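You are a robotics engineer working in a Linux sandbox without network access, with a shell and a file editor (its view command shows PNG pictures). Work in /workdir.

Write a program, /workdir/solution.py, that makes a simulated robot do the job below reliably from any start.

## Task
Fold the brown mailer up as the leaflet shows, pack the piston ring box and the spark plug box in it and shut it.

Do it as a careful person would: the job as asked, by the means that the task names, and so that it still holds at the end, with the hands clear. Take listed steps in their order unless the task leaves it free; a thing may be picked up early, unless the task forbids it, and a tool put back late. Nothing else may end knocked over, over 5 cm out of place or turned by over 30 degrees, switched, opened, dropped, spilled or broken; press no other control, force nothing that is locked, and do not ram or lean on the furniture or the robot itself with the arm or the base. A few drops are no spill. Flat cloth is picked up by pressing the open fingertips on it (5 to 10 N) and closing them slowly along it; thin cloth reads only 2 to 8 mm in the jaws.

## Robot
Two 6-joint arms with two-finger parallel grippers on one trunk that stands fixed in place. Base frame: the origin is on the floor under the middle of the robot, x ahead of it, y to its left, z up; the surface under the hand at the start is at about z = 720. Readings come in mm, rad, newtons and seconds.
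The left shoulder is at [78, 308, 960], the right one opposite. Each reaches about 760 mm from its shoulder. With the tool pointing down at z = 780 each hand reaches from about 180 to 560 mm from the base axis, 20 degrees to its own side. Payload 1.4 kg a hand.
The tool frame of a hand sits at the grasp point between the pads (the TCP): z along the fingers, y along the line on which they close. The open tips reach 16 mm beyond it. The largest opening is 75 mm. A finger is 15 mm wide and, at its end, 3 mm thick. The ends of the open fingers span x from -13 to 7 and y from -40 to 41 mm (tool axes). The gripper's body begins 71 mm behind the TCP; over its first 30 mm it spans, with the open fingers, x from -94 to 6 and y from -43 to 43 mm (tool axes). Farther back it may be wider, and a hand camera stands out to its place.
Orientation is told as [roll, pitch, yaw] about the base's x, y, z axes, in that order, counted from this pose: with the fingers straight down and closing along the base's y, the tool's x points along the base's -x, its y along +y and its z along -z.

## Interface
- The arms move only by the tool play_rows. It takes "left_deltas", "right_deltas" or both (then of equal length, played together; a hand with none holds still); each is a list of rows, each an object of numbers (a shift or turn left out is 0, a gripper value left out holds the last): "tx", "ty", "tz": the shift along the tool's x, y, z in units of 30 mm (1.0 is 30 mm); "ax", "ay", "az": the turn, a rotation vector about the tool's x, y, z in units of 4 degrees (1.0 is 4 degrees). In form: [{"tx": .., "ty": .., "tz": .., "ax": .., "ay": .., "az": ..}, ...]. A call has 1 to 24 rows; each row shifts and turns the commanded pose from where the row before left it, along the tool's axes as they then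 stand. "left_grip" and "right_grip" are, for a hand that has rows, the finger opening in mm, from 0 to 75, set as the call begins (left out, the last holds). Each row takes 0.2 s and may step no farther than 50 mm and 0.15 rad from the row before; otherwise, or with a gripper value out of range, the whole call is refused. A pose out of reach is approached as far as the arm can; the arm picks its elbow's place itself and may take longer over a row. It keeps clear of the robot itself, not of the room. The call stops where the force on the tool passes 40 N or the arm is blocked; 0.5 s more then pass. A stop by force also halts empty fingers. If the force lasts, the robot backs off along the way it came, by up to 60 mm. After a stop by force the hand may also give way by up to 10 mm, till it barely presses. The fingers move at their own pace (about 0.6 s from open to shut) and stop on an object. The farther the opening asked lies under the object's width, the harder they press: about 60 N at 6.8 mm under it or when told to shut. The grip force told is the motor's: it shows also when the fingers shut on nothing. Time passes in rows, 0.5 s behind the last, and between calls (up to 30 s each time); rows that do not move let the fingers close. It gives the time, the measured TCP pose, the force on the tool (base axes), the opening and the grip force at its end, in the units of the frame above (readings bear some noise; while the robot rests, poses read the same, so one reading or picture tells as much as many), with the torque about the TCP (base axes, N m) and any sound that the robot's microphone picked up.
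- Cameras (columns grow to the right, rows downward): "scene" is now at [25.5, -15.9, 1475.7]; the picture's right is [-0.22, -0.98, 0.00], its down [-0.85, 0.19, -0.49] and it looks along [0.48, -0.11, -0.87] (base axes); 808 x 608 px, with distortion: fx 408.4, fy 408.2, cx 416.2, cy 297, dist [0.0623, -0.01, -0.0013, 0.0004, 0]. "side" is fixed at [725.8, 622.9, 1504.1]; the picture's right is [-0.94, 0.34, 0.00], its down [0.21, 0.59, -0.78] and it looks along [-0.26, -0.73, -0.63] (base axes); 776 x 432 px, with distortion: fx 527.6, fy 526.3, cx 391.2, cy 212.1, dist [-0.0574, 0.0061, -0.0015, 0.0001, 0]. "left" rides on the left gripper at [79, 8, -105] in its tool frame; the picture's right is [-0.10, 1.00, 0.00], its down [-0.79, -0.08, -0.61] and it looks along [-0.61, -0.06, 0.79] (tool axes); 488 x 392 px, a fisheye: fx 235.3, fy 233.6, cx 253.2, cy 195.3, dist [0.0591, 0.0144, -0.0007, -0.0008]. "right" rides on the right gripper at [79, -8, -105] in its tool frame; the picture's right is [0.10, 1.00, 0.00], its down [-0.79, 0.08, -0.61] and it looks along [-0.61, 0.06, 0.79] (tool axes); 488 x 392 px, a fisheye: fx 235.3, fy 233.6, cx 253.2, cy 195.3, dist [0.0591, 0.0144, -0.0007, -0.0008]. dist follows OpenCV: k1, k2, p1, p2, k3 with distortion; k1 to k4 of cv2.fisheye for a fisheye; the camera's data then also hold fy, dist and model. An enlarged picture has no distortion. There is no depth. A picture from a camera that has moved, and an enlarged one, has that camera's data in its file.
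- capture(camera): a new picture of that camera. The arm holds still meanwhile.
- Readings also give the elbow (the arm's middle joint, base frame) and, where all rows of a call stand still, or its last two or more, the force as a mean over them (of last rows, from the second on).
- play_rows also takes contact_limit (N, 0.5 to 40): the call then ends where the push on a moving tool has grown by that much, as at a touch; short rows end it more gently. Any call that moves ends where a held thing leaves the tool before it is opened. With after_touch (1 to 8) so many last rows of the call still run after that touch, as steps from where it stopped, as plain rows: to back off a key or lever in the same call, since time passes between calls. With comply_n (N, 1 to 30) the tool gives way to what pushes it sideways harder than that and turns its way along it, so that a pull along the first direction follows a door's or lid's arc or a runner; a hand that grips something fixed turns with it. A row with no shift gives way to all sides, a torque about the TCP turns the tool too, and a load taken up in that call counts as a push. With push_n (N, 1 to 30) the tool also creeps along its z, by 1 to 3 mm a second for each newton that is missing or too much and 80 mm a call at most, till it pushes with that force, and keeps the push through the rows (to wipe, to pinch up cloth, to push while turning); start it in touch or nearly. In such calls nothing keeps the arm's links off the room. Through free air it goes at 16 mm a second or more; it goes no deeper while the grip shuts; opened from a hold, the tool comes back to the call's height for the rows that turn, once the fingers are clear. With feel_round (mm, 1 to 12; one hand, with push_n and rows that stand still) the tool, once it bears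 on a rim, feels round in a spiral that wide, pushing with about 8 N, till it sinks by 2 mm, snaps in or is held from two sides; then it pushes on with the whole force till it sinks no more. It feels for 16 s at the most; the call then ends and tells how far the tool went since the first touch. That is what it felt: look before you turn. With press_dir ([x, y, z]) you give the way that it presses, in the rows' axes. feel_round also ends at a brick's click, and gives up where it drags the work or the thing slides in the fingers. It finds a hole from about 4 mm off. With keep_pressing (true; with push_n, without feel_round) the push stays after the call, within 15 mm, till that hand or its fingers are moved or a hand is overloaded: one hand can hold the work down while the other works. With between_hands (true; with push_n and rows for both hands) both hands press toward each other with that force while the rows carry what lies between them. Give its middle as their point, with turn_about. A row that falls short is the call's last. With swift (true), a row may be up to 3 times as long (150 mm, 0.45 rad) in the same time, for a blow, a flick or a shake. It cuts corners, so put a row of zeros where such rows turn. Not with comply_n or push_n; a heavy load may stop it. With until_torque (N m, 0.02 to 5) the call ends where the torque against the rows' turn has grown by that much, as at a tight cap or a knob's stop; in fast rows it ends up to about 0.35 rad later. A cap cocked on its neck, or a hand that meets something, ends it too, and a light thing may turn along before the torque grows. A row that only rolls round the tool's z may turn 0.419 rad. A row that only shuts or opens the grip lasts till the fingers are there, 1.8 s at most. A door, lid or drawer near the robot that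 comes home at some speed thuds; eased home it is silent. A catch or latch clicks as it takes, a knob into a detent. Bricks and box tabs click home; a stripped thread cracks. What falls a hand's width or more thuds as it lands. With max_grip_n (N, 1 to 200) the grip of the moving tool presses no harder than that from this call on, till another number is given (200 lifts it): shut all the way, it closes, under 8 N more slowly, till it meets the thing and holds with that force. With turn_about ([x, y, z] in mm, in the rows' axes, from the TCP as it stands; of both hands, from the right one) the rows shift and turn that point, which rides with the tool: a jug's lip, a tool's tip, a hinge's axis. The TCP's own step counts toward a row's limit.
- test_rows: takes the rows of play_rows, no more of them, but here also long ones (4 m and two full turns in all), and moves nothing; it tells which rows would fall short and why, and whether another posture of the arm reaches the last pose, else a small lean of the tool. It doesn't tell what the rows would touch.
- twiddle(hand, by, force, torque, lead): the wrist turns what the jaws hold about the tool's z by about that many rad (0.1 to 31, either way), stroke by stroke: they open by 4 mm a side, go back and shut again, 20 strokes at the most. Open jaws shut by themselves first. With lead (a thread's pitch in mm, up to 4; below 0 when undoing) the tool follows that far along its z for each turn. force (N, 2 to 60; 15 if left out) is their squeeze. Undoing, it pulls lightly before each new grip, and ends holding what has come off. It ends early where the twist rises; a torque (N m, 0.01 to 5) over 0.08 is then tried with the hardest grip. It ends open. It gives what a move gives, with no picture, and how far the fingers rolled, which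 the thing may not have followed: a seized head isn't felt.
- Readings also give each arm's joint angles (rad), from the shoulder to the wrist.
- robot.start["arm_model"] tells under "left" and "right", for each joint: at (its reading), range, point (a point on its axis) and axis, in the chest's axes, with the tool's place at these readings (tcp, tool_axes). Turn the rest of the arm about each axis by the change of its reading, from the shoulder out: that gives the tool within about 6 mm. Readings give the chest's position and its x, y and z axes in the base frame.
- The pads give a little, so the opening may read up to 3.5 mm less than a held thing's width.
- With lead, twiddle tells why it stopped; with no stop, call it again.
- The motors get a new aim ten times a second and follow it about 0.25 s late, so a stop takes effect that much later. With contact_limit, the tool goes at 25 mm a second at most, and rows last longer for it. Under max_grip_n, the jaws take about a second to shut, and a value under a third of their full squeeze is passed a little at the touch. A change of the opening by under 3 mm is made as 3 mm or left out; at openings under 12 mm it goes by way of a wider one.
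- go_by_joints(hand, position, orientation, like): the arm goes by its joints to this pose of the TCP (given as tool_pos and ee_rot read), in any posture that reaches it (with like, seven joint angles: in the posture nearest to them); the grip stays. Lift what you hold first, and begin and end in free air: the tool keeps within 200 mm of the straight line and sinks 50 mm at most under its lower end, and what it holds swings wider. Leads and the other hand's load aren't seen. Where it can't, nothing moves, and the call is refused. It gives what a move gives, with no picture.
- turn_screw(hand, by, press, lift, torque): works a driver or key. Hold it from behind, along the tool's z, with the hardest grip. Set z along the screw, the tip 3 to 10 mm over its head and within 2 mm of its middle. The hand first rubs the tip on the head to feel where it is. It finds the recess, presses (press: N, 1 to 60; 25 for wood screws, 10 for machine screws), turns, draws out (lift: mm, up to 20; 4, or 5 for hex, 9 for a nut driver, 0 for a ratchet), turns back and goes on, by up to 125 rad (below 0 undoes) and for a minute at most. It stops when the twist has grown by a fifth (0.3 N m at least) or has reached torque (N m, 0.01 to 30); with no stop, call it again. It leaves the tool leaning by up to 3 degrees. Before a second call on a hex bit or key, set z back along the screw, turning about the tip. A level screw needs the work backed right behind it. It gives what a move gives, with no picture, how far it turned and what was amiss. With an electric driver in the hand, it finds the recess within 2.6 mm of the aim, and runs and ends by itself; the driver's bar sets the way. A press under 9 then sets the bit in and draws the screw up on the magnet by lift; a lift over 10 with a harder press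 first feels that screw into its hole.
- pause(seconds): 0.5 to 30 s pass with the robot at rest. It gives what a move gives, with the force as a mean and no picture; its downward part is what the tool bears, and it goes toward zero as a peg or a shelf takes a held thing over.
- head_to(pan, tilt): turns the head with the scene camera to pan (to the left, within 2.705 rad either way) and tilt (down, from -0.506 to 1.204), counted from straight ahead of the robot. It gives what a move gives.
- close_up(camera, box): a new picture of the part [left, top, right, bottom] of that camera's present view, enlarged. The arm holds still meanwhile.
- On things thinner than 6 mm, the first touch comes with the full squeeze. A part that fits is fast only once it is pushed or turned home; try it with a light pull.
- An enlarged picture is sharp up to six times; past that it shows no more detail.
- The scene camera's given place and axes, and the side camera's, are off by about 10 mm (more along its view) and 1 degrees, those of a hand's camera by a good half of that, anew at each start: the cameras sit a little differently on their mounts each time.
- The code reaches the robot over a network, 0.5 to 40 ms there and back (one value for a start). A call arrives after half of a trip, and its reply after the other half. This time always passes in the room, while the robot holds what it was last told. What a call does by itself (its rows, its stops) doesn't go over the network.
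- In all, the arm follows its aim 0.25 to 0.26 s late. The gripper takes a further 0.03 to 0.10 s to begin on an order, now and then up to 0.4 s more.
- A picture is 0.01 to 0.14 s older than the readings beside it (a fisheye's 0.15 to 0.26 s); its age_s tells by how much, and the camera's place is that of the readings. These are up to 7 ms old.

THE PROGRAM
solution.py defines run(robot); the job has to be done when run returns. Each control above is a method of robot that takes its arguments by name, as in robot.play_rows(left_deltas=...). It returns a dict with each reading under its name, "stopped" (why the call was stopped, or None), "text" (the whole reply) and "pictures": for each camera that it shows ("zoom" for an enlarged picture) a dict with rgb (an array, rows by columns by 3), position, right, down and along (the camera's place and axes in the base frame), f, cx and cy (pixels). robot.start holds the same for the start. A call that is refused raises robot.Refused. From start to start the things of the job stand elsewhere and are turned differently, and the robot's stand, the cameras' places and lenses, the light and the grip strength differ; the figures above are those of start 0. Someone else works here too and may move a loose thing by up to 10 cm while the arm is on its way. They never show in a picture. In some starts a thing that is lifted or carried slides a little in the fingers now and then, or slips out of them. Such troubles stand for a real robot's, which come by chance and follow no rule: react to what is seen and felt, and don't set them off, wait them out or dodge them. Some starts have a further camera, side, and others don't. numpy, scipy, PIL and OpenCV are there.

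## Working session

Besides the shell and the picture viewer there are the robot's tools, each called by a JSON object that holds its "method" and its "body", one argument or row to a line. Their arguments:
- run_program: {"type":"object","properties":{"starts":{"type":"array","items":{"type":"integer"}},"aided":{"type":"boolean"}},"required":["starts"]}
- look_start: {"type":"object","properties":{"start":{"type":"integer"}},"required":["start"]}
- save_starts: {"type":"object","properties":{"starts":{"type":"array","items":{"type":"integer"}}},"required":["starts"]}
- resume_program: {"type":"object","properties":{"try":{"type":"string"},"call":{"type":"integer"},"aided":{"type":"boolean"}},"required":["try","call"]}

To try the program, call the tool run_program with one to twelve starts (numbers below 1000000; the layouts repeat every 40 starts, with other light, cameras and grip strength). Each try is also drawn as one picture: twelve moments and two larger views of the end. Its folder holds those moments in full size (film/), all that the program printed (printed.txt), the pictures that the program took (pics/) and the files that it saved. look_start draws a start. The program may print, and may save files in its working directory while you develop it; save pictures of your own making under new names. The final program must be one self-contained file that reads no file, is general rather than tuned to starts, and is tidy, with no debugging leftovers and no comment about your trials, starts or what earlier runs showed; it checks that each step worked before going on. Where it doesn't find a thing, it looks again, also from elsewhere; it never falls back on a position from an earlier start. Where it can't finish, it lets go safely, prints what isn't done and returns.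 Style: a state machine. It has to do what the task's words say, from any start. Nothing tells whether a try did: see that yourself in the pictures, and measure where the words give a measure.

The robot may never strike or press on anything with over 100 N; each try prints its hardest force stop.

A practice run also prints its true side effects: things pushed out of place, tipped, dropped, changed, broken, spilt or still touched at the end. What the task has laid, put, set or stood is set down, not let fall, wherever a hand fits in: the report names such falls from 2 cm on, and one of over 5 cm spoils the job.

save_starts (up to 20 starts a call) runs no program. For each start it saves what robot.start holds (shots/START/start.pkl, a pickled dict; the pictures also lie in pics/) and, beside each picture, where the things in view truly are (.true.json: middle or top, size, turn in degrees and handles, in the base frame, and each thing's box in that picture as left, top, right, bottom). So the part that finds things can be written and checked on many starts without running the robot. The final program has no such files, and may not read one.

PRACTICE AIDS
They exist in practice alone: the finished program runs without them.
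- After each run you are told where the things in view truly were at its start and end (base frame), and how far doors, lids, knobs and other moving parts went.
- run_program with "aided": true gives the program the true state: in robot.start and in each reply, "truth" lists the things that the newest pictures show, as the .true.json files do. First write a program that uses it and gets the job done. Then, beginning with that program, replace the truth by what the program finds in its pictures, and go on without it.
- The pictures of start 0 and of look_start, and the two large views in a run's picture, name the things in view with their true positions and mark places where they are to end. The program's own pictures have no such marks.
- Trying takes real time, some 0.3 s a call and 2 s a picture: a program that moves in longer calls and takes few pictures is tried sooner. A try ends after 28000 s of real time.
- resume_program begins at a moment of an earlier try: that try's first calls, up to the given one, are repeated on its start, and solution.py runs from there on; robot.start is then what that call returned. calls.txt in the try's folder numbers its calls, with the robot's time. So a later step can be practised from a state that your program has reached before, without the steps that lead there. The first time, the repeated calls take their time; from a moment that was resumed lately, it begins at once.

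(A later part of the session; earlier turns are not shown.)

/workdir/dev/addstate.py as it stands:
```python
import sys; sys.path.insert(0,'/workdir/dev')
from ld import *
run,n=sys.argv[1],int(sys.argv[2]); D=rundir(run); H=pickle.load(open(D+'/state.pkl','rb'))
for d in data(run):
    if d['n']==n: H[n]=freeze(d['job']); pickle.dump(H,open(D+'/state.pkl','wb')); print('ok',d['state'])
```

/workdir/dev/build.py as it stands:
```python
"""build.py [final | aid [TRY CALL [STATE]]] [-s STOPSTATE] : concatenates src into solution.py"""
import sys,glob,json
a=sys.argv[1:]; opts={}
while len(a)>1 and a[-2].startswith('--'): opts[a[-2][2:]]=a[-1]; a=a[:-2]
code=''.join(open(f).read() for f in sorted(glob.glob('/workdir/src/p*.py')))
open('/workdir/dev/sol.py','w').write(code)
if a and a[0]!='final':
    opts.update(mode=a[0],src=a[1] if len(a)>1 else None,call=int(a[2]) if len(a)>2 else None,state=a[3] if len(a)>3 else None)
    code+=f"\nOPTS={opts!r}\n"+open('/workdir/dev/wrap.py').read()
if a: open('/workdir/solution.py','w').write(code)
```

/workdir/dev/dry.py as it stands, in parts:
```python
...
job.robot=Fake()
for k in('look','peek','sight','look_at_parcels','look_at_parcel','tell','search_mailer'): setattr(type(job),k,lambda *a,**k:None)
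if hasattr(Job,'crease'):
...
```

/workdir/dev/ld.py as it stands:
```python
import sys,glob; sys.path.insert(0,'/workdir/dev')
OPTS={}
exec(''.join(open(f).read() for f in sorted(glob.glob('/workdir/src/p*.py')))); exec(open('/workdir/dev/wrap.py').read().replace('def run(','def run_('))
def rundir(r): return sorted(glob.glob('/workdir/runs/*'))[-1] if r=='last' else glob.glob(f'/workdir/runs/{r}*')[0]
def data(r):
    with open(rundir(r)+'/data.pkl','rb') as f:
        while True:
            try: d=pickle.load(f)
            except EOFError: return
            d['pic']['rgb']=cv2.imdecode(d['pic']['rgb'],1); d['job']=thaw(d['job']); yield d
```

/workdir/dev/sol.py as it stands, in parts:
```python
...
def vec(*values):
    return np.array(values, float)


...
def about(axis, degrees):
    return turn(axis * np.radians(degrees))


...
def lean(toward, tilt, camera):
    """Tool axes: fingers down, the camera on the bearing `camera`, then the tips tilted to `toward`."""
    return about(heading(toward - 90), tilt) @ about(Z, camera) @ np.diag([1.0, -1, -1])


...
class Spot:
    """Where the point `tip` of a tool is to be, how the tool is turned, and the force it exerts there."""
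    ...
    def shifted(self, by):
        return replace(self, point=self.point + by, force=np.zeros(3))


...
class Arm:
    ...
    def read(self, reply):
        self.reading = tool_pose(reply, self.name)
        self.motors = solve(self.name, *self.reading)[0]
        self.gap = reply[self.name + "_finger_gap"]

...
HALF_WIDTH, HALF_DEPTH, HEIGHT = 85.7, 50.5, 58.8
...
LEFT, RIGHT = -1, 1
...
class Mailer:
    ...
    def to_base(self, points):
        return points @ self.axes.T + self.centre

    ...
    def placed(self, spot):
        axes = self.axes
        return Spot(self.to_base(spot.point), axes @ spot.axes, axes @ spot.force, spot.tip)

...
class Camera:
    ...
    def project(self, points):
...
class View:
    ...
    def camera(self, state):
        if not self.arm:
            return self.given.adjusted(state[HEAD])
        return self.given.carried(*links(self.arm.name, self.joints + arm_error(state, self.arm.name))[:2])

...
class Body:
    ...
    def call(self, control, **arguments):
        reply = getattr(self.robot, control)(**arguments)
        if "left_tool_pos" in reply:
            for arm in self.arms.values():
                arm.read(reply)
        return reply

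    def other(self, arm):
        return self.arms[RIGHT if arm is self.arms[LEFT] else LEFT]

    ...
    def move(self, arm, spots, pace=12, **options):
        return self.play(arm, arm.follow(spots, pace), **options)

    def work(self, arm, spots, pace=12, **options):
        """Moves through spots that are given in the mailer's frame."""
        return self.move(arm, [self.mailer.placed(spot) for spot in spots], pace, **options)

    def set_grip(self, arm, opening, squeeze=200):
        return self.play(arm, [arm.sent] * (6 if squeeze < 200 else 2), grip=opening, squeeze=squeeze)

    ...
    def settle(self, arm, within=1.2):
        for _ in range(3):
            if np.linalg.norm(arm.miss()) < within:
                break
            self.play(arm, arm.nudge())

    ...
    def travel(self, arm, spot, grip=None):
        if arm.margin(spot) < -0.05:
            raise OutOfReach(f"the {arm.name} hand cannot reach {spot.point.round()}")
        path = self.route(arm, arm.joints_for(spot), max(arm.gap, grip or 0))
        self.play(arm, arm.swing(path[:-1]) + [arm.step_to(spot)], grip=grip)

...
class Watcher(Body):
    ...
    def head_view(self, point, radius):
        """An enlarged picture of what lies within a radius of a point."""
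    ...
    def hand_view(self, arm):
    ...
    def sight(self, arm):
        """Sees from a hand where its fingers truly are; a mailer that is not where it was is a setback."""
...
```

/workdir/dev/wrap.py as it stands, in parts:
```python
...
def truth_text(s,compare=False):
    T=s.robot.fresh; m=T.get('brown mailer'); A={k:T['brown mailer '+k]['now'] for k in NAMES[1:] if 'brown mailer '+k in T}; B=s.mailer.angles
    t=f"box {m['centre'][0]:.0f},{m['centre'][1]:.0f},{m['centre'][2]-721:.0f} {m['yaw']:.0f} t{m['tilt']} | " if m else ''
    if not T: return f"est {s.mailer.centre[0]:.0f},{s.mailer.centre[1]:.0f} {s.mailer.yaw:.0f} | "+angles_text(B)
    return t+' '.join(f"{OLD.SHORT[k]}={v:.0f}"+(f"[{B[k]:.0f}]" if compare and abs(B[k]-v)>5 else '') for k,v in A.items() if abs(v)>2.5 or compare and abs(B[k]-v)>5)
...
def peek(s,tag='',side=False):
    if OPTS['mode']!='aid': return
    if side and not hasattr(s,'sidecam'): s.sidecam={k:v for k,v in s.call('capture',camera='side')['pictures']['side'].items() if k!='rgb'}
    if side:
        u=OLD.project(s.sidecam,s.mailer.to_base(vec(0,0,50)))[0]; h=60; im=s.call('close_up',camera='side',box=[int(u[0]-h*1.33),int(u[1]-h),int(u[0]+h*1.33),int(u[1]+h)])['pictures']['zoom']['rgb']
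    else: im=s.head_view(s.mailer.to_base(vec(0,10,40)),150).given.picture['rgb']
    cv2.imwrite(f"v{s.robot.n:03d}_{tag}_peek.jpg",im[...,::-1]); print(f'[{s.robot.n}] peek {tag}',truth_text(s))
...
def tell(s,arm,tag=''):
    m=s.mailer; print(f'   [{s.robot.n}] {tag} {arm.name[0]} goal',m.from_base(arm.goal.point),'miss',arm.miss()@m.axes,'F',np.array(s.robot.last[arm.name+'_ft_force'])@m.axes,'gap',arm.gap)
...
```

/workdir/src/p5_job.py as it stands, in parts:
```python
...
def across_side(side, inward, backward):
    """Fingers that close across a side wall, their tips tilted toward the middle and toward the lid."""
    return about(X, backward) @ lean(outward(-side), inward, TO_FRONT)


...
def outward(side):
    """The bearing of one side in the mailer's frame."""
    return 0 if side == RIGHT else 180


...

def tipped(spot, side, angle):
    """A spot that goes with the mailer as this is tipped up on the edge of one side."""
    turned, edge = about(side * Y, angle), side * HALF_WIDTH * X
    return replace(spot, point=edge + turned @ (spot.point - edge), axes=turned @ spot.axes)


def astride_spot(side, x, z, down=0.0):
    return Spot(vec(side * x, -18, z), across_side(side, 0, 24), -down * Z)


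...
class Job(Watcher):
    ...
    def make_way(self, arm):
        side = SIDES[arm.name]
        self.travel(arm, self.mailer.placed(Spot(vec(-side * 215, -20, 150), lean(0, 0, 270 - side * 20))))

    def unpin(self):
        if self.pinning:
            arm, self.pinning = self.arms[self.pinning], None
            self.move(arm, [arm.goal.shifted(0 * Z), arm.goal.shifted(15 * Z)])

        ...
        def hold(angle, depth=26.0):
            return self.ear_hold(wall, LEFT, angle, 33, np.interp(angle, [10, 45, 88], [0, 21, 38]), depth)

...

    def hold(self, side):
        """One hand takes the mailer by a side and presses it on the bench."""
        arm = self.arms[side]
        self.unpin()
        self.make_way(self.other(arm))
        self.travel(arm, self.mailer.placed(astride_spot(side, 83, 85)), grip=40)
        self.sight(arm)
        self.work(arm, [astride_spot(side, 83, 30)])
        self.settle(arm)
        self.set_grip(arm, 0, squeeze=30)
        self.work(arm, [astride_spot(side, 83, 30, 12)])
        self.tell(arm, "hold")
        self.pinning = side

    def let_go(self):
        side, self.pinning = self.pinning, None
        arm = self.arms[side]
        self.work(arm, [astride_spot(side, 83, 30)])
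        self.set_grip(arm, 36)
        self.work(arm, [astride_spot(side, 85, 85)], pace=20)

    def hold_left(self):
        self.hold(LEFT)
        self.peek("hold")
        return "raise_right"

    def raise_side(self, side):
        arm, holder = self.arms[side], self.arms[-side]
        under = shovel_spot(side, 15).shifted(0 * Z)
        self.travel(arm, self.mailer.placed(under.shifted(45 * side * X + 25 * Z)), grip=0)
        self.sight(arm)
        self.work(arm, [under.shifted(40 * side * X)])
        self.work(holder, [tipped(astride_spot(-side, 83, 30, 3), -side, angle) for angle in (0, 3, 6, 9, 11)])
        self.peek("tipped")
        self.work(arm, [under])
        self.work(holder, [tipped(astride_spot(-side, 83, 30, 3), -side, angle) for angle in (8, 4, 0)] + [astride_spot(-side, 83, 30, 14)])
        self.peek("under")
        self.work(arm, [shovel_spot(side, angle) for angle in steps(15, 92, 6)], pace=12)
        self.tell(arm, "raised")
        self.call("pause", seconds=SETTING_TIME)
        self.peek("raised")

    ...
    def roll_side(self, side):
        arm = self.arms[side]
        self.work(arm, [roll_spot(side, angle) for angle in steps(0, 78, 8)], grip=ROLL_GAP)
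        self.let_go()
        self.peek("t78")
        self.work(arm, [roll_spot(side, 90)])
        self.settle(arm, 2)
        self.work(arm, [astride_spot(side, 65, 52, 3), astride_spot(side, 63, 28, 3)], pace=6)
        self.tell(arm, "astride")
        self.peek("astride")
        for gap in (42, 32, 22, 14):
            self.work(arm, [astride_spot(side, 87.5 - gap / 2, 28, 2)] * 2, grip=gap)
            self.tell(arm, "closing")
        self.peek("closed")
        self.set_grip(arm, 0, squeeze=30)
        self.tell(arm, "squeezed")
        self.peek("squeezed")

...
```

{"method": "resume_program", "body": {
  "try": "053_start5",
  "call": 268,
  "aided": true
}}

```text
start 5: the program ran to its end; ended at 615 s after 18 calls; force stops 0; side effects: spares mailer right inner is still touched; picture: runs/054_start5/film.png
truly, at the start (base frame, mm): brown mailer middle [341.0, -71.0, 721.0], turned -121.0 degrees; piston ring box middle [530.0, 145.0, 728.0], turned -90.0 degrees; brown mailer inside top [344.0, -73.0, 723.0], turned -121.0 degrees; spark plug box middle [362.0, 154.0, 730.0], turned 167.0 degrees; brown mailer right back ear middle [353.0, -201.0, 721.0], turned to 0.0 degrees (shut 90.0, open 0.0); brown mailer right lid wing middle [426.0, -236.0, 721.0], turned to 0.0 degrees (shut 90.0, open 0.0); brown mailer back wall middle [409.0, -113.0, 721.0], turned to -0.0 degrees (shut 90.0, open 0.0); brown mailer lid middle [476.0, -154.0, 721.0], turned to -0.0 degrees (shut 90.0, open 0.0); brown mailer right outer wall middle [280.0, -170.0, 721.0], turned to -0.0 degrees (shut 90.0, open 0.0); brown mailer right wall top middle [263.0, -198.0, 721.0], turned to -0.0 degrees (shut 90.0, open 0.0); brown mailer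 right inner wall middle [247.0, -225.0, 721.0], turned to -0.0 degrees (shut 90.0, open 0.0); brown mailer tuck flap middle [540.0, -193.0, 721.0], turned to -0.0 degrees (shut 90.0, open 0.0); lapping stick middle [350.0, -370.0, 729.0], turned -127.0 degrees; brown mailer left inner wall middle [435.0, 83.0, 721.0], turned to -0.0 degrees (shut 90.0, open 0.0); brown mailer left lid wing middle [526.0, -72.0, 721.0], turned to 0.0 degrees (shut 90.0, open 0.0); brown mailer left back ear middle [462.0, -23.0, 721.0], turned to 0.0 degrees (shut 90.0, open 0.0)
truly, at the end (base frame, mm): brown mailer middle [410.0, 34.0, 721.0], turned -90.0 degrees; piston ring box middle [573.0, 386.0, 728.0], turned 9.0 degrees; brown mailer inside top [414.0, 34.0, 723.0], turned -90.0 degrees; spark plug box middle [625.0, 284.0, 730.0], turned 177.0 degrees; brown mailer right wall top middle [410.0, -49.0, 781.0], turned to 76.7 degrees (shut 90.0, open 0.0); brown mailer right inner wall middle [410.0, -17.0, 782.0], turned to 15.3 degrees (shut 90.0, open 0.0); brown mailer right front ear middle [383.0, -49.0, 749.0], turned to 89.4 degrees (shut 90.0, open 0.0); brown mailer right outer wall middle [410.0, -52.0, 751.0], turned to 88.9 degrees (shut 90.0, open 0.0); brown mailer right back ear middle [443.0, -48.0, 753.0], turned to 89.2 degrees (shut 90.0, open 0.0); brown mailer left front ear middle [381.0, 119.0, 749.0], turned to 84.1 degrees (shut 90.0, open 0.0); brown mailer right lid wing middle [476.0, -61.0, 828.0], turned to 0.1 degrees (shut 90.0, open 0.0); brown mailer left back ear middle [442.0, 118.0, 753.0], turned to 85.9 degrees (shut 90.0, open 0.0); brown mailer front wall middle [360.0, 34.0, 751.0], turned to 91.8 degrees (shut 90.0, open 0.0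); brown mailer left lid wing middle [475.0, 131.0, 828.0], turned to 0.0 degrees (shut 90.0, open 0.0); brown mailer left outer wall middle [409.0, 150.0, 722.0], turned to 0.1 degrees (shut 90.0, open 0.0); brown mailer back wall middle [465.0, 35.0, 751.0], turned to 81.2 degrees (shut 90.0, open 0.0)
truly, parts that move: brown mailer right back ear turns from 90 (shut) to 0 (open) degrees: 0 at the start, 0 to 89.7 on the way, 89.2 at the end; brown mailer right lid wing turns from 90 (shut) to 0 (open) degrees: 0 at the start, 0 to 0.1 on the way, 0.1 at the end; brown mailer back wall turns from 90 (shut) to 0 (open) degrees: -0 at the start, -0 to 82.9 on the way, 81.2 at the end; brown mailer lid turns from 90 (shut) to 0 (open) degrees: -0 at the start, -0 to 1.3 on the way, 1.3 at the end; brown mailer right outer wall turns from 90 (shut) to 0 (open) degrees: -0 at the start, -0 to 90.2 on the way, 88.9 at the end; brown mailer right wall top turns from 90 (shut) to 0 (open) degrees: -0 at the start, -0.2 to 76.7 on the way, 76.7 at the end; brown mailer right inner wall turns from 90 (shut) to 0 (open) degrees: -0 at the start, -0 to 24.2 on the way, 15.3 at the end; brown mailer tuck flap turns from 90 (shut) to 0 (open) degrees: -0 at the start, -0 to -0 on the way, -0 at the end
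== [268] roll_right
[273] peek t78 box 396,20,0 -91 t0 | F=93 lfe=84 lbe=86 rfe=90 rbe=90 ro=90 rt=69 ri=12
   [278] astride r goal [ 63. -18.  28.] miss [ -1.7  -0.9 -33.6] F [ 6.1 -7.2 27.5] gap 51.7
[279] peek astride box 397,23,0 -91 t0 | F=93 B=81 lfe=84 lbe=86 rfe=90 rbe=90 ro=90 rt=69 ri=24
   [280] closing r goal [ 66.5 -18.   28. ] miss [  6.2  -1.1 -31.2] F [ 2.2 -5.9 19.6] gap 42.0
   [281] closing r goal [ 71.5 -18.   28. ] miss [ 11.2  -4.9 -32.1] F [ 1.2 -5.4 19.2] gap 32.2
   [282] closing r goal [ 76.5 -18.   28. ] miss [ 14.6  -9.  -32.7] F [ 0.6 -4.7 18.4] gap 22.5
   [283] closing r goal [ 80.5 -18.   28. ] miss [ 17.5 -12.7 -32.8] F [ 0.3 -4.1 16.7] gap 15.0
[284] peek closed box 407,31,0 -90 t0 | F=93 B=81 lfe=84 lbe=86 rfe=90 rbe=89 ro=90 rt=71 ri=20
   [285] squeezed r goal [ 80.5 -18.   28. ] miss [ 17.2 -16.8 -33. ] F [ 1.4 -2.6 14.9] gap 0.0
[286] peek squeezed box 410,34,0 -90 t0 | F=92 B=81 lfe=84 lbe=86 rfe=89 rbe=89 ro=89 rt=77 ri=15
```

```bash
cd /workdir
python3 - <<'E'
p='src/p5_job.py'; s=open(p).read()
old=s[s.index("def tipped("):s.index("def astride_spot")]
new='''def hold_spot(side):
    """The hand astride the front wall, which it keeps a little short of upright to let the inner wall pass."""
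    return Spot(vec(side * 48, -51.8, 31), about(X, 2.5) @ lean(outward(-side), 25, outward(side)))


'''
s=s.replace(old,new)
old=s[s.index("    def hold(self, side):"):s.index("    def hold_left")]
new='''    def hold(self, side):
        """One hand takes the mailer by its front wall and presses it on the bench."""
        arm, spot = self.arms[side], hold_spot(side)
        self.unpin()
        self.make_way(self.other(arm))
        self.travel(arm, self.mailer.placed(spot.shifted(55 * Z - 4 * Y)), grip=36)
        self.sight(arm)
        self.work(arm, [spot])
        self.settle(arm)
        self.set_grip(arm, 0, squeeze=40)
        self.move(arm, [replace(arm.spot(), force=-12 * Z)])
        self.tell(arm, "hold")
        self.pinning = side

    def tip_up(self, level, angles):
        """The holding hand turns the mailer about the edge of its own side."""
        edge, axis = self.mailer.to_base(self.pinning * HALF_WIDTH * X), self.mailer.axes @ Y * self.pinning
        self.move(self.arms[self.pinning], [Spot(edge + about(axis, angle) @ (level.point - edge), about(axis, angle) @ level.axes)
                                            for angle in angles])

'''
s=s.replace(old,new)
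s=s.replace('''        self.work(holder, [tipped(astride_spot(-side, 83, 30, 3), -side, angle) for angle in (0, 3, 6, 9, 11)])
''','''        level = holder.goal
        self.tip_up(level, (0, 3, 6, 9, 11))
''').replace('''        self.work(holder, [tipped(astride_spot(-side, 83, 30, 3), -side, angle) for angle in (8, 4, 0)] + [astride_spot(-side, 83, 30, 14)])
''','''        self.tip_up(level, (8, 4, 0))
        self.move(holder, [level])
''').replace('''        self.let_go()
        self.peek("t78")
''','''        self.peek("t78")
''')
open(p,'w').write(s)
E
export OMP_NUM_THREADS=1; python3 dev/build.py aid 051 245 && python3 dev/dry.py -v
```

```text
== hold_left
  [246] l n8 reach 0.56 trunk 147 other 138 z 83 [-190.1    1.    17.8]
  [247] r n15 reach 0.50 trunk 42 other 136 z 228 [215. -20. 150.]
  [248] l n11 reach 0.56 trunk 126 other 161 z 155 [-48.  -55.8  86. ]
  [249] l n5 reach 0.97 trunk 126 other 168 z 100 [-48.  -51.8  31. ]
  [250] l n6 reach 0.97 trunk 126 other 173 z 100 [-48.  -51.8  31. ]
  [251] l n4 reach 0.93 trunk 106 other 176 z 101 [-47.7 -51.3  31.2]
== raise_right
  [252] r n11 reach 0.56 trunk 82 other 192 z 62 [248.6 -24.   58. ]
  [253] r n3 reach 0.61 trunk 82 other 254 z 37 [243.6 -24.   33. ]
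  [254] l n8 reach 0.84 trunk 112 other 243 z 81 [-54.4 -51.3  37.9]
  [255] r n4 reach 0.61 trunk 87 other 237 z 37 [203.6 -24.   33. ]
  [256] l n3 reach 0.90 trunk 130 other 203 z 101 [-47.7 -51.3  31.2]
  [257] l n4 reach 0.96 trunk 108 other 204 z 101 [-47.7 -51.3  31.2]
  [258] r n24 reach 0.62 trunk 78 other 102 z 168 [ 81.4 -24.  123.4]
  [259] r n3 reach 0.92 trunk 79 other 77 z 168 [ 81.4 -24.  123.4]
== roll_right
  [260] r n13 reach 0.87 trunk 60 other 38 z 143 [ 42.  -18.   72.9]
  [261] r n1 reach 1.10 trunk 58 other 31 z 135 [ 40.3 -18.   63.5]
  [262] r n7 reach 1.09 trunk 52 other 15 z 99 [ 63. -18.  28.]
  [263] r n2 reach 1.08 trunk 60 other 27 z 99 [ 66.5 -18.   28. ]
  [264] r n2 reach 1.07 trunk 60 other 32 z 99 [ 71.5 -18.   28. ]
  [265] r n2 reach 1.05 trunk 59 other 38 z 99 [ 76.5 -18.   28. ]
  [266] r n2 reach 1.03 trunk 59 other 42 z 99 [ 80.5 -18.   28. ]
  [267] r n6 reach 1.03 trunk 59 other 42 z 99 [ 80.5 -18.   28. ]
dry ok 22 calls 0.3 s
```

{"method": "resume_program", "body": {
  "try": "051_start5",
  "call": 245,
  "aided": true
}}

```text
start 5: the program ran to its end; ended at 606 s after 36 calls; force stops 0; side effects: spares mailer front is still touched; spares mailer right side is still touched; spares mailer right inner is still touched; picture: runs/055_start5/film.png
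truly, at the start (base frame, mm): brown mailer middle [341.0, -71.0, 721.0], turned -121.0 degrees; piston ring box middle [530.0, 145.0, 728.0], turned -90.0 degrees; brown mailer inside top [344.0, -73.0, 723.0], turned -121.0 degrees; spark plug box middle [362.0, 154.0, 730.0], turned 167.0 degrees; brown mailer right back ear middle [353.0, -201.0, 721.0], turned to 0.0 degrees (shut 90.0, open 0.0); brown mailer right lid wing middle [426.0, -236.0, 721.0], turned to 0.0 degrees (shut 90.0, open 0.0); brown mailer back wall middle [409.0, -113.0, 721.0], turned to -0.0 degrees (shut 90.0, open 0.0); brown mailer lid middle [476.0, -154.0, 721.0], turned to -0.0 degrees (shut 90.0, open 0.0); brown mailer right outer wall middle [280.0, -170.0, 721.0], turned to -0.0 degrees (shut 90.0, open 0.0); brown mailer right wall top middle [263.0, -198.0, 721.0], turned to -0.0 degrees (shut 90.0, open 0.0); brown mailer right inner wall middle [247.0, -225.0, 721.0], turned to -0.0 degrees (shut 90.0, open 0.0); brown mailer tuck flap middle [540.0, -193.0, 721.0], turned to -0.0 degrees (shut 90.0, open 0.0); lapping stick middle [350.0, -370.0, 729.0], turned -127.0 degrees; brown mailer left inner wall middle [435.0, 83.0, 721.0], turned to -0.0 degrees (shut 90.0, open 0.0); brown mailer left lid wing middle [526.0, -72.0, 721.0], turned to 0.0 degrees (shut 90.0, open 0.0); brown mailer left back ear middle [462.0, -23.0, 721.0], turned to 0.0 degrees (shut 90.0, open 0.0)
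truly, at the end (base frame, mm): brown mailer middle [393.0, 23.0, 722.0], turned -91.0 degrees; piston ring box middle [573.0, 386.0, 728.0], turned 9.0 degrees; brown mailer inside top [397.0, 23.0, 723.0], turned -91.0 degrees; spark plug box middle [625.0, 284.0, 730.0], turned 177.0 degrees; brown mailer right front ear middle [362.0, -59.0, 750.0], turned to 89.5 degrees (shut 90.0, open 0.0); brown mailer right inner wall middle [391.0, -56.0, 754.0], turned to 110.6 degrees (shut 90.0, open 0.0); brown mailer right outer wall middle [391.0, -63.0, 751.0], turned to 90.0 degrees (shut 90.0, open 0.0); brown mailer left front ear middle [365.0, 108.0, 750.0], turned to 84.0 degrees (shut 90.0, open 0.0); brown mailer right wall top middle [391.0, -59.0, 782.0], turned to 69.5 degrees (shut 90.0, open 0.0); brown mailer front wall middle [341.0, 24.0, 751.0], turned to 87.9 degrees (shut 90.0, open 0.0); brown mailer right back ear middle [424.0, -60.0, 753.0], turned to 89.5 degrees (shut 90.0, open 0.0); brown mailer left outer wall middle [395.0, 139.0, 722.0], turned to 0.9 degrees (shut 90.0, open 0.0); brown mailer left back ear middle [428.0, 107.0, 753.0], turned to 86.0 degrees (shut 90.0, open 0.0); brown mailer left wall top middle [396.0, 172.0, 723.0], turned to 1.3 degrees (shut 90.0, open 0.0); brown mailer back wall middle [448.0, 22.0, 751.0], turned to 80.9 degrees (shut 90.0, open 0.0); brown mailer right lid wing middle [458.0, -74.0, 828.0], turned to 0.1 degrees (shut 90.0, open 0.0)
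truly, parts that move: brown mailer right back ear turns from 90 (shut) to 0 (open) degrees: 0 at the start, 0 to 89.9 on the way, 89.5 at the end; brown mailer right lid wing turns from 90 (shut) to 0 (open) degrees: 0 at the start, 0 to 0.1 on the way, 0.1 at the end; brown mailer back wall turns from 90 (shut) to 0 (open) degrees: -0 at the start, -0 to 92.8 on the way, 80.9 at the end; brown mailer lid turns from 90 (shut) to 0 (open) degrees: -0 at the start, -0 to 8.3 on the way, 0.9 at the end; brown mailer right outer wall turns from 90 (shut) to 0 (open) degrees: -0 at the start, -0 to 90.4 on the way, 90 at the end; brown mailer right wall top turns from 90 (shut) to 0 (open) degrees: -0 at the start, -0.2 to 69.7 on the way, 69.5 at the end; brown mailer right inner wall turns from 90 (shut) to 0 (open) degrees: -0 at the start, -0 to 110.6 on the way, 110.6 at the end; brown mailer tuck flap turns from 90 (shut) to 0 (open) degrees: -0 at the start, -0 to 0.2 on the way, 0.2 at the end
== [245] hold_left
   [255] hold l goal [-50.7 -56.4  27. ] miss [ 0.4 -1.2 -2. ] F [ 0.4 -0.8 19.4] gap 2.2
[256] peek hold box 388,21,1 -92 t0 | F=88 B=81 lfe=84 lbe=86 rfe=83 rbe=82
== [256] raise_right
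[261] peek tipped box 390,26,19 -92 t11 | F=87 B=81 lfe=84 lbe=86 lo=9 rfe=83
[265] peek under box 393,23,1 -91 t0 | F=88 B=81 lfe=84 lbe=86 rfe=83 rbe=82 ro=10 rt=6 ri=5
   [267] raised r goal [ 81.4 -24.  123.4] miss [0.8 1.7 1.3] F [ 2.1 -1.7 -0.3] gap 0.0
[269] peek raised box 393,23,1 -91 t0 | F=88 B=80 lfe=84 lbe=86 rfe=89 rbe=89 ro=88 rt=6 ri=5
== [269] roll_right
[271] peek t78 box 393,23,0 -91 t0 | F=88 B=80 lfe=84 lbe=86 rfe=90 rbe=90 ro=90 rt=68 ri=18
   [273] astride r goal [ 63. -18.  28.] miss [-0.7  2.4  5.7] F [-1.1  1.3  1.7] gap 51.9
[274] peek astride box 393,23,1 -91 t0 | F=88 B=81 lfe=84 lbe=86 rfe=90 rbe=90 ro=90 rt=69 ri=77
   [275] closing r goal [ 66.5 -18.   28. ] miss [4.2 3.3 6.3] F [-2.6  0.6 -1.1] gap 42.1
   [276] closing r goal [ 71.5 -18.   28. ] miss [6.4 3.3 4.9] F [-2.5 -0.6 -0.4] gap 32.2
   [277] closing r goal [ 76.5 -18.   28. ] miss [5.5 3.4 5.1] F [-3.4  0.8 -0.2] gap 22.3
   [278] closing r goal [ 80.5 -18.   28. ] miss [7.  3.6 4.3] F [-2.3  0.9 -1.3] gap 14.6
[279] peek closed box 393,23,1 -91 t0 | F=88 B=81 lfe=84 lbe=86 rfe=89 rbe=89 ro=90 rt=70 ri=105
   [280] squeezed r goal [ 80.5 -18.   28. ] miss [5.7 3.8 4.3] F [-2.4  0.4  1.1] gap 8.7
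[281] peek squeezed box 393,23,1 -91 t0 | F=88 B=81 lfe=84 lbe=86 rfe=90 rbe=90 ro=90 rt=70 ri=111
```

```bash
cd /workdir && cat > dev/exp.py <<'E'
def snap(self,arm,tag,point,half=45):
    time.sleep(.4); v=self.hand_view(arm); c=v.camera(self.belief.state); u=c.project(self.mailer.to_base(vec(*point)))
    u=np.clip(u,(half*1.25,half),(488-half*1.25,392-half))
    r=self.call('close_up',camera=arm.name,box=[int(u[0]-half*1.25),int(u[1]-half),int(u[0]+half*1.25),int(u[1]+half)])
    cv2.imwrite(f"v{self.robot.n:03d}_{tag}_peek.jpg",r['pictures']['zoom']['rgb'][...,::-1]); print(f'[{self.robot.n}] snap',tag,truth_text(self))
Job.snap=snap
def slot(self,tag,side=1):
    im=self.head_view(self.mailer.to_base(vec(side*70,0,25)),55).given.picture['rgb']
    cv2.imwrite(f"v{self.robot.n:03d}_{tag}_peek.jpg",im[...,::-1]); print(f'[{self.robot.n}] peek {tag}',truth_text(self))
Job.slot=slot
def exp(self):
    side=RIGHT; arm=self.arms[side]
    self.call('pause',seconds=12)
    self.set_grip(arm,16); self.peek('open16')
    self.set_grip(arm,30); self.peek('open30')
    self.work(arm,[astride_spot(side,82,85)]); self.peek('up')
    self.work(arm,[Spot(vec(82,0,75),across_side(side,0,24))],grip=0); self.peek('above')
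    for f in (4,10,18):
        self.work(arm,[Spot(vec(81,0,62),across_side(side,0,24),-f*Z)],pace=3); self.tell(arm); self.peek(f'press{f}')
    self.work(arm,[Spot(vec(82,0,85),across_side(side,0,24))]); self.make_way(arm); self.slot('free')
    return 'done'
Job.exp=exp
E
export OMP_NUM_THREADS=1; python3 dev/addstate.py 055 281; python3 dev/build.py aid 055 281 exp && python3 dev/dry.py
```

```text
ok roll_right
== expTraceback (most recent call last):
  File "/workdir/dev/dry.py", line 39, in <module>
    while job.state not in('done',OPTS.get('stop')): print('==',job.state); job.state=job.step()
                                                                                      ~~~~~~~~^^
  File "<string>", line 1337, in step
  File "<string>", line 20, in exp
  File "<string>", line 8, in slot
  File "<string>", line 1113, in head_view
KeyError: 'pictures'
```

{"method": "resume_program", "body": {
  "try": "055_start5",
  "call": 281,
  "aided": true
}}

```text
start 5: the program ran to its end; ended at 632 s after 18 calls; force stops 0; side effects: spares mailer front is still touched; picture: runs/056_start5/film.png
truly, at the start (base frame, mm): brown mailer middle [341.0, -71.0, 721.0], turned -121.0 degrees; piston ring box middle [530.0, 145.0, 728.0], turned -90.0 degrees; brown mailer inside top [344.0, -73.0, 723.0], turned -121.0 degrees; spark plug box middle [362.0, 154.0, 730.0], turned 167.0 degrees; brown mailer right back ear middle [353.0, -201.0, 721.0], turned to 0.0 degrees (shut 90.0, open 0.0); brown mailer right lid wing middle [426.0, -236.0, 721.0], turned to 0.0 degrees (shut 90.0, open 0.0); brown mailer back wall middle [409.0, -113.0, 721.0], turned to -0.0 degrees (shut 90.0, open 0.0); brown mailer lid middle [476.0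, -154.0, 721.0], turned to -0.0 degrees (shut 90.0, open 0.0); brown mailer right outer wall middle [280.0, -170.0, 721.0], turned to -0.0 degrees (shut 90.0, open 0.0); brown mailer right wall top middle [263.0, -198.0, 721.0], turned to -0.0 degrees (shut 90.0, open 0.0); brown mailer right inner wall middle [247.0, -225.0, 721.0], turned to -0.0 degrees (shut 90.0, open 0.0); brown mailer tuck flap middle [540.0, -193.0, 721.0], turned to -0.0 degrees (shut 90.0, open 0.0); lapping stick middle [350.0, -370.0, 729.0], turned -127.0 degrees; brown mailer left inner wall middle [435.0, 83.0, 721.0], turned to -0.0 degrees (shut 90.0, open 0.0); brown mailer left lid wing middle [526.0, -72.0, 721.0], turned to 0.0 degrees (shut 90.0, open 0.0); brown mailer left back ear middle [462.0, -23.0, 721.0], turned to 0.0 degrees (shut 90.0, open 0.0)
truly, at the end (base frame, mm): brown mailer middle [393.0, 23.0, 722.0], turned -91.0 degrees; piston ring box middle [573.0, 386.0, 728.0], turned 9.0 degrees; brown mailer inside top [397.0, 23.0, 723.0], turned -91.0 degrees; spark plug box middle [625.0, 284.0, 730.0], turned 177.0 degrees; brown mailer left front ear middle [365.0, 108.0, 750.0], turned to 84.0 degrees (shut 90.0, open 0.0); brown mailer front wall middle [341.0, 24.0, 751.0], turned to 87.9 degrees (shut 90.0, open 0.0); brown mailer left outer wall middle [395.0, 138.0, 722.0], turned to 0.9 degrees (shut 90.0, open 0.0); brown mailer left back ear middle [427.0, 106.0, 752.0], turned to 86.0 degrees (shut 90.0, open 0.0); brown mailer left wall top middle [396.0, 171.0, 723.0], turned to 1.3 degrees (shut 90.0, open 0.0); brown mailer back wall middle [447.0, 22.0, 751.0], turned to 81.9 degrees (shut 90.0, open 0.0); brown mailer left inner wall middle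 [396.0, 203.0, 724.0], turned to 0.8 degrees (shut 90.0, open 0.0); brown mailer left lid wing middle [460.0, 118.0, 829.0], turned to 0.0 degrees (shut 90.0, open 0.0); brown mailer right front ear middle [361.0, -61.0, 750.0], turned to 83.6 degrees (shut 90.0, open 0.0); brown mailer lid middle [458.0, 22.0, 828.0], turned to 0.9 degrees (shut 90.0, open 0.0); brown mailer right wall top middle [390.0, -104.0, 768.0], turned to 39.5 degrees (shut 90.0, open 0.0); brown mailer right inner wall middle [391.0, -79.0, 784.0], turned to 66.0 degrees (shut 90.0, open 0.0)
truly, parts that move: brown mailer right back ear turns from 90 (shut) to 0 (open) degrees: 0 at the start, 0 to 89.9 on the way, 78.2 at the end; brown mailer right lid wing turns from 90 (shut) to 0 (open) degrees: 0 at the start, 0 to 0.1 on the way, 0 at the end; brown mailer back wall turns from 90 (shut) to 0 (open) degrees: -0 at the start, -0 to 83.2 on the way, 81.9 at the end; brown mailer lid turns from 90 (shut) to 0 (open) degrees: -0 at the start, -0 to 1.4 on the way, 0.9 at the end; brown mailer right outer wall turns from 90 (shut) to 0 (open) degrees: -0 at the start, -0 to 90.4 on the way, 46 at the end; brown mailer right wall top turns from 90 (shut) to 0 (open) degrees: -0 at the start, -0.2 to 69.7 on the way, 39.5 at the end; brown mailer right inner wall turns from 90 (shut) to 0 (open) degrees: -0 at the start, -0 to 110.9 on the way, 66 at the end; brown mailer tuck flap turns from 90 (shut) to 0 (open) degrees: -0 at the start, -0 to 0.2 on the way, 0.2 at the end
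== [281] exp
[284] peek open16 box 393,23,1 -91 t0 | F=88 B=81 lfe=84 lbe=86 rfe=89 rbe=89 ro=90 rt=67 ri=109
[286] peek open30 box 393,23,1 -91 t0 | F=88 B=81 lfe=84 lbe=86 rfe=89 rbe=89 ro=89 rt=63 ri=104
[288] peek up box 393,23,1 -91 t0 | F=88 B=81 lfe=84 lbe=86 rfe=85 rbe=82 ro=52 rt=40 ri=66
[290] peek above box 393,23,0 -91 t0 | F=88 lfe=84 lbe=86 rfe=84 rbe=82 ro=51 rt=40 ri=68
   [291]  r goal [81. -0. 62.] miss [ 0.2  0.6 -5.2] F [-0.2 -1.4 12.7] gap 0.0
[292] peek press4 box 393,23,0 -91 t0 | F=88 B=81 lfe=84 lbe=86 rfe=84 rbe=82 ro=49 rt=44 ri=75
   [293]  r goal [81. -0. 62.] miss [ 0.1 -0.8 -6.2] F [ 2.1 -2.  17.1] gap 0.0
[294] peek press10 box 393,23,0 -91 t0 | F=88 B=81 lfe=84 lbe=86 rfe=84 rbe=82 ro=48 rt=44 ri=75
   [295]  r goal [81. -0. 62.] miss [-1.1  0.3 -5.4] F [ 1.8 -0.  23.1] gap 0.0
[296] peek press18 box 393,23,0 -91 t0 | F=88 lfe=84 lbe=86 rfe=84 rbe=78 ro=47 rt=44 ri=76
[299] peek free box 393,23,1 -91 t0 | F=88 B=82 lfe=84 lbe=86 rfe=84 rt=40 ri=66
```

```bash
cd /workdir && python3 - <<'E'
p='dev/exp.py'; s=open(p).read()
s=s[:s.index('def exp(self)')]+'''def exp(self):
    side=RIGHT; arm=self.arms[side]
    self.set_grip(arm,0,squeeze=8); self.peek('g8')
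    for z,f in ((22,8),(20,14),(18,20),(18,26)):
        self.work(arm,[astride_spot(side,80,z,f)],pace=5); self.call('pause',seconds=1); self.tell(arm); self.peek(f'press{f}')
    self.snap(arm,'hand',(78,0,3),60)
    self.set_grip(arm,0,squeeze=40); self.peek('g40')
    self.work(arm,[astride_spot(side,80,24)],pace=5)
    self.set_grip(arm,30); self.peek('open30')
    self.work(arm,[astride_spot(side,82,85)]); self.make_way(arm); self.slot('free')
    return 'done'
Job.exp=exp
'''
open(p,'w').write(s)
p='dev/dry.py'; s=open(p).read()
s=s.replace("'search_mailer')","'search_mailer','snap','slot')"); open(p,'w').write(s)
E
export OMP_NUM_THREADS=1; python3 dev/build.py aid 055 281 exp && python3 dev/dry.py
```

```text
== exp
  [286] r n3 reach 0.94 trunk 2 other 59 z 89 [ 80. -18.  18.]
  [287] r n6 reach 0.94 trunk 2 other 59 z 89 [ 80. -18.  18.]
  [288] r n13 reach 0.95 trunk 5 other 37 z 95 [ 80. -18.  24.]
dry ok 10 calls 0.1 s
```

{"method": "resume_program", "body": {
  "try": "055_start5",
  "call": 281,
  "aided": true
}}

```text
start 5: the program ran to its end; ended at 617 s after 12 calls; force stops 0; side effects: spares mailer front is still touched; spares mailer right side is still touched; spares mailer right inner is still touched; picture: runs/057_start5/film.png
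truly, at the start (base frame, mm): brown mailer middle [341.0, -71.0, 721.0], turned -121.0 degrees; piston ring box middle [530.0, 145.0, 728.0], turned -90.0 degrees; brown mailer inside top [344.0, -73.0, 723.0], turned -121.0 degrees; spark plug box middle [362.0, 154.0, 730.0], turned 167.0 degrees; brown mailer right back ear middle [353.0, -201.0, 721.0], turned to 0.0 degrees (shut 90.0, open 0.0); brown mailer right lid wing middle [426.0, -236.0, 721.0], turned to 0.0 degrees (shut 90.0, open 0.0); brown mailer back wall middle [409.0, -113.0, 721.0], turned to -0.0 degrees (shut 90.0, open 0.0); brown mailer lid middle [476.0, -154.0, 721.0], turned to -0.0 degrees (shut 90.0, open 0.0); brown mailer right outer wall middle [280.0, -170.0, 721.0], turned to -0.0 degrees (shut 90.0, open 0.0); brown mailer right wall top middle [263.0, -198.0, 721.0], turned to -0.0 degrees (shut 90.0, open 0.0); brown mailer right inner wall middle [247.0, -225.0, 721.0], turned to -0.0 degrees (shut 90.0, open 0.0); brown mailer tuck flap middle [540.0, -193.0, 721.0], turned to -0.0 degrees (shut 90.0, open 0.0); lapping stick middle [350.0, -370.0, 729.0], turned -127.0 degrees; brown mailer left inner wall middle [435.0, 83.0, 721.0], turned to -0.0 degrees (shut 90.0, open 0.0); brown mailer left lid wing middle [526.0, -72.0, 721.0], turned to 0.0 degrees (shut 90.0, open 0.0); brown mailer left back ear middle [462.0, -23.0, 721.0], turned to 0.0 degrees (shut 90.0, open 0.0)
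truly, at the end (base frame, mm): brown mailer middle [393.0, 23.0, 721.0], turned -91.0 degrees; piston ring box middle [573.0, 386.0, 728.0], turned 9.0 degrees; brown mailer inside top [397.0, 23.0, 723.0], turned -91.0 degrees; spark plug box middle [625.0, 284.0, 730.0], turned 177.0 degrees; brown mailer right front ear middle [362.0, -59.0, 750.0], turned to 89.5 degrees (shut 90.0, open 0.0); brown mailer right inner wall middle [391.0, -56.0, 754.0], turned to 109.9 degrees (shut 90.0, open 0.0); brown mailer right outer wall middle [391.0, -63.0, 751.0], turned to 90.0 degrees (shut 90.0, open 0.0); brown mailer left front ear middle [365.0, 108.0, 750.0], turned to 84.0 degrees (shut 90.0, open 0.0); brown mailer right wall top middle [391.0, -59.0, 782.0], turned to 70.2 degrees (shut 90.0, open 0.0); brown mailer front wall middle [341.0, 24.0, 751.0], turned to 87.8 degrees (shut 90.0, open 0.0); brown mailer right back ear middle [424.0, -60.0, 753.0], turned to 89.5 degrees (shut 90.0, open 0.0); brown mailer left outer wall middle [395.0, 139.0, 722.0], turned to 0.9 degrees (shut 90.0, open 0.0); brown mailer left back ear middle [428.0, 106.0, 753.0], turned to 86.0 degrees (shut 90.0, open 0.0); brown mailer left wall top middle [396.0, 171.0, 723.0], turned to 1.3 degrees (shut 90.0, open 0.0); brown mailer back wall middle [448.0, 22.0, 751.0], turned to 80.9 degrees (shut 90.0, open 0.0); brown mailer right lid wing middle [458.0, -74.0, 828.0], turned to 0.0 degrees (shut 90.0, open 0.0)
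truly, parts that move: brown mailer right back ear turns from 90 (shut) to 0 (open) degrees: 0 at the start, 0 to 89.5 on the way, 89.5 at the end; brown mailer right lid wing turns from 90 (shut) to 0 (open) degrees: 0 at the start, 0 to 0.1 on the way, 0 at the end; brown mailer back wall turns from 90 (shut) to 0 (open) degrees: -0 at the start, -0 to 80.9 on the way, 80.9 at the end; brown mailer lid turns from 90 (shut) to 0 (open) degrees: -0 at the start, -0 to -0 on the way, -0 at the end; brown mailer right outer wall turns from 90 (shut) to 0 (open) degrees: -0 at the start, -0 to 90 on the way, 90 at the end; brown mailer right wall top turns from 90 (shut) to 0 (open) degrees: -0 at the start, -0 to 70.2 on the way, 70.2 at the end; brown mailer right inner wall turns from 90 (shut) to 0 (open) degrees: -0 at the start, -0 to 110.7 on the way, 109.9 at the end; brown mailer tuck flap turns from 90 (shut) to 0 (open) degrees: -0 at the start, -0 to -0 on the way, -0 at the end
== [281] exp
[283] peek g8 box 393,23,1 -91 t0 | F=88 B=81 lfe=84 lbe=86 rfe=90 rbe=90 ro=90 rt=69 ri=111
   [285]  r goal [ 80. -18.  22.] miss [ 6.6  1.7 -4. ] F [ 0.3 -0.8 13.6] gap 8.7
[286] peek press8 box 393,23,0 -91 t0 | F=88 B=81 lfe=84 lbe=86 rfe=90 rbe=90 ro=90 rt=69 ri=111
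   [288]  r goal [ 80. -18.  20.] miss [ 7.   0.8 -6.6] F [ 0.4 -1.3 21.9] gap 8.7
[289] peek press14 box 393,23,0 -91 t0 | F=88 B=81 lfe=84 lbe=86 rfe=90 rbe=90 ro=90 rt=70 ri=110
   [291]  r goal [ 80. -18.  18.] miss [ 5.1  3.6 -4.3] F [ 0.2 -1.6 26.7] gap 8.7
[292] peek press20 box 393,23,0 -91 t0 | F=88 B=81 lfe=84 lbe=86 rfe=90 rbe=90 ro=90 rt=70 ri=110
   [293] TEXT right hand out of reach, approached as far as the arm can: row 3 (row 3: the arm would meet the robot's body; short by 5.0 mm and 0.017 rad)
setback at exp: a row fell short
```

```bash
cd /workdir && cut -c1-230 runs/055_start5/log.txt | head -24
```

```text
[246] l n8 goal [-190.1    1.    17.8] ff [0. 0. 0.] miss [0.8 0.4 0. ] rot [ 0.1 -0.1 -0.5] F [-0.4 -0.8 -0.9] g 65.7 | lead [ 0.4 -1.  -0.8  0.7  0.5  1. ] lack [ 0.1  0.1 -0.2  0.2 -0.1 -0.4]
[247] r n15 goal [215. -20. 150.] ff [0. 0. 0.] miss [-1.5  1.4  1.3] rot [ 0.1  0.2 -0.3] F [-0.2 -2.5 -1.4] g 0.0 | lead [-0.4  1.  -0.8  0.7  0.5 -0.9] lack [ 0.   0.2 -0.6  0.3 -0.2  0.3]
[248] l n11 goal [-48.  -55.8  86. ] ff [0. 0. 0.] miss [2.5 0.3 2.3] rot [ 0.2 -0.1 -0.1] F [-0.2  0.3  1.9] g 35.7 | lead [ 0.4  1.   0.8 -0.7  0.5  1. ] lack [ 0.3 -0.2 -0.3  0.2  0.   0.2]
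[249] sight l 0.60 corr [-2.7 -0.6 -1.3]
[250] l n5 goal [-48.  -51.8  31. ] ff [0. 0. 0.] miss [3.  1.5 2.3] rot [ 0.2 -0.4  0.1] F [0.5 0.7 0.9] g 35.7 | lead [-0.4  1.   0.8 -0.7 -0.3 -1. ] lack [ 0.1 -0.1 -0.4  0.  -0.2  0.3]
[251] l n1 goal [-48.  -51.8  31. ] ff [0. 0. 0.] miss [ 0.2 -2.1 -0.8] rot [-0.4  0.5 -0.2] F [-0.5  0.6 -0.5] g 35.7 | lead [ 0.4 -1.  -0.8 -0.7 -0.5  1. ] lack [ 0.3  0.2 -0.3  0.7  0.2  0.1]
[252] l n1 goal [-48.  -51.8  31. ] ff [0. 0. 0.] miss [-2.  -2.1 -2.1] rot [-0.4  0.3  0.1] F [-0.6 -0.   0.6] g 35.7 | lead [ 0.7  1.  -1.2  0.7  0.5  1. ] lack [-0.1  0.2  0.2  0.1  0.1 -0. ]
[253] l n1 goal [-48.  -51.8  31. ] ff [0. 0. 0.] miss [1.9 5.2 3.4] rot [ 0.7 -0.6  0.2] F [-0.1  0.6  1.4] g 35.7 | lead [0.7 1.1 0.8 0.7 0.5 1. ] lack [-0.2 -0.2 -0.5 -0.1 -0.1 -0. ]
[254] l n6 goal [-48.  -51.8  31. ] ff [0. 0. 0.] miss [2.7 4.6 4. ] rot [ 0.4 -0.7  0.2] F [-1.3 -0.8  1.9] g 2.2 | lead [0.7 1.1 0.8 0.7 0.5 1. ] lack [-0.2 -0.2 -0.7  0.2 -0.3  0.1]
[255] l n4 goal [-50.7 -56.4  27. ] ff [  0.   0. -12.] miss [ 0.4 -1.2 -2. ] rot [-0.4 -0.1 -0.3] F [ 0.4 -0.8 19.4] g 2.2 | lead [ 0.4  1.   0.8 -0.7  0.5  0.3] lack [ 0.   0.4 -0.1  0.  -0.3 -0.2]
[257] r n11 goal [248.6 -24.   58. ] ff [0. 0. 0.] miss [-0.5  3.9  3.1] rot [ 0.3  0.1 -0.3] F [-0.8 -0.8  0.9] g 0.0 | lead [-0.4  1.   0.8 -0.7 -0.5 -1. ] lack [ 0.1 -0.3 -0.5  0.1 -0.2  0.6]
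[258] sight r 0.81 corr [-2.5  6.8  3.9]
[259] r n3 goal [243.6 -24.   33. ] ff [0. 0. 0.] miss [0.6 3.2 0.2] rot [ 0.3 -0.4 -0.1] F [-0.1  0.2  0.5] g 0.0 | lead [ 0.4  1.   0.8 -0.7 -0.5  1. ] lack [ 0.1 -0.  -0.5  0.1  0.3  0.2]
[260] l n8 goal [-57.1 -55.8  33. ] ff [0. 0. 0.] miss [3.1 1.6 1.1] rot [ 0.1 -0.5 -0.1] F [ 0.8  0.8 -1. ] g 2.2 | lead [-0.4 -1.   0.8 -0.7 -0.5 -1. ] lack [ 0.2  0.2 -0.4 -0.1 -0.3  0.2]
[262] r n4 goal [203.6 -24.   33. ] ff [0. 0. 0.] miss [-0.4  2.8  2.1] rot [ 0.3 -0.3  0.2] F [ 0.3  1.1 -1.2] g 0.0 | lead [ 0.4 -1.   0.8 -0.7  0.5  1. ] lack [ 0.2 -0.3 -0.6  0.7  0.2 -0.1]
[263] l n3 goal [-51.3 -55.8  27. ] ff [0. 0. 0.] miss [ 2.3 -0.8  0.7] rot [ 0.1 -0.1 -0.2] F [-2.1 -2.   0.4] g 2.2 | lead [ 0.4  1.  -0.8  0.7  0.5  1. ] lack [ 0.3 -0.1 -0.  -0.1 -0.   0.2]
[264] l n4 goal [-51.3 -55.8  27. ] ff [  0.   0. -12.] miss [ 1.7 -3.  -0.5] rot [-0.3 -0.3 -0.2] F [-2.  -0.8 14.1] g 2.2 | lead [ 0.4  1.  -0.8  0.7  0.5  1. ] lack [ 0.3 -0.1  0.4 -0.3 -0.4  0.1]
[266] r n24 goal [ 81.4 -24.  123.4] ff [-1.2 -0.  -0. ] miss [-18.6   1.3   0.7] rot [ 1.5 -6.4 -2.7] F [ 2.4 -3.   1.3] g 0.0 | lead [ 0.4  1.  -0.8  0.7  0.5  1. ] lack [ 5.8  2.3 -5.3  5.   9.5  4.5]
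[267] r n3 goal [ 81.4 -24.  123.4] ff [-1.2 -0.  -0. ] miss [0.8 1.7 1.3] rot [-0.2 -0.3 -0.1] F [ 2.1 -1.7 -0.3] g 0.0 | lead [ 0.4  1.  -0.8  0.7  0.5  1. ] lack [-0.2  0.2 -0.7  0.9  0.1 -0.2]
[270] r n13 goal [ 42.  -18.   72.9] ff [-0.5 -0.  -2.7] miss [2.1 0.9 1.3] rot [-0.3 -0.3 -0.2] F [ 1.5 -0.5  2.9] g 51.8 | lead [ 0.4  1.  -0.8  0.7  0.5  1. ] lack [-0.3 -0.  -0.4  0.9  0.  -0.1]
[272] r n1 goal [ 40.3 -18.   63.5] ff [ 0.  -0.  -2.8] miss [1.  0.9 0.9] rot [-0.  -0.4 -0. ] F [ 1.2 -0.5  3. ] g 51.9 | lead [ 0.4  1.  -0.8  0.7  0.5  1. ] lack [-0.1  0.1 -0.5  0.7  0.2 -0.1]
[273] r n7 goal [ 63. -18.  28.] ff [ 0.  0. -3.] miss [-0.7  2.4  5.7] rot [ 0.  -0.   0.3] F [-1.1  1.3  1.7] g 51.9 | lead [ 0.4  1.   0.8 -0.7  0.5  1. ] lack [-0.2 -0.5 -0.8  1.2 -0.1 -0.5]
[275] r n2 goal [ 66.5 -18.   28. ] ff [ 0.  0. -2.] miss [4.2 3.3 6.3] rot [ 0.5 -1.  -0.4] F [-2.6  0.6 -1.1] g 42.1 | lead [-0.4 -1.   0.8 -0.7 -0.5 -1. ] lack [-0.2 -0.7 -0.6  1.6  1.1 -0.2]
[276] r n2 goal [ 71.5 -18.   28. ] ff [ 0.  0. -2.] miss [6.4 3.3 4.9] rot [ 0.5 -1.3 -0.5] F [-2.5 -0.6 -0.4] g 32.2 | lead [-0.4 -1.   0.8 -0.7 -0.5 -1. ] lack [-0.4 -0.7 -0.2  1.4  1.2 -0.3]
```

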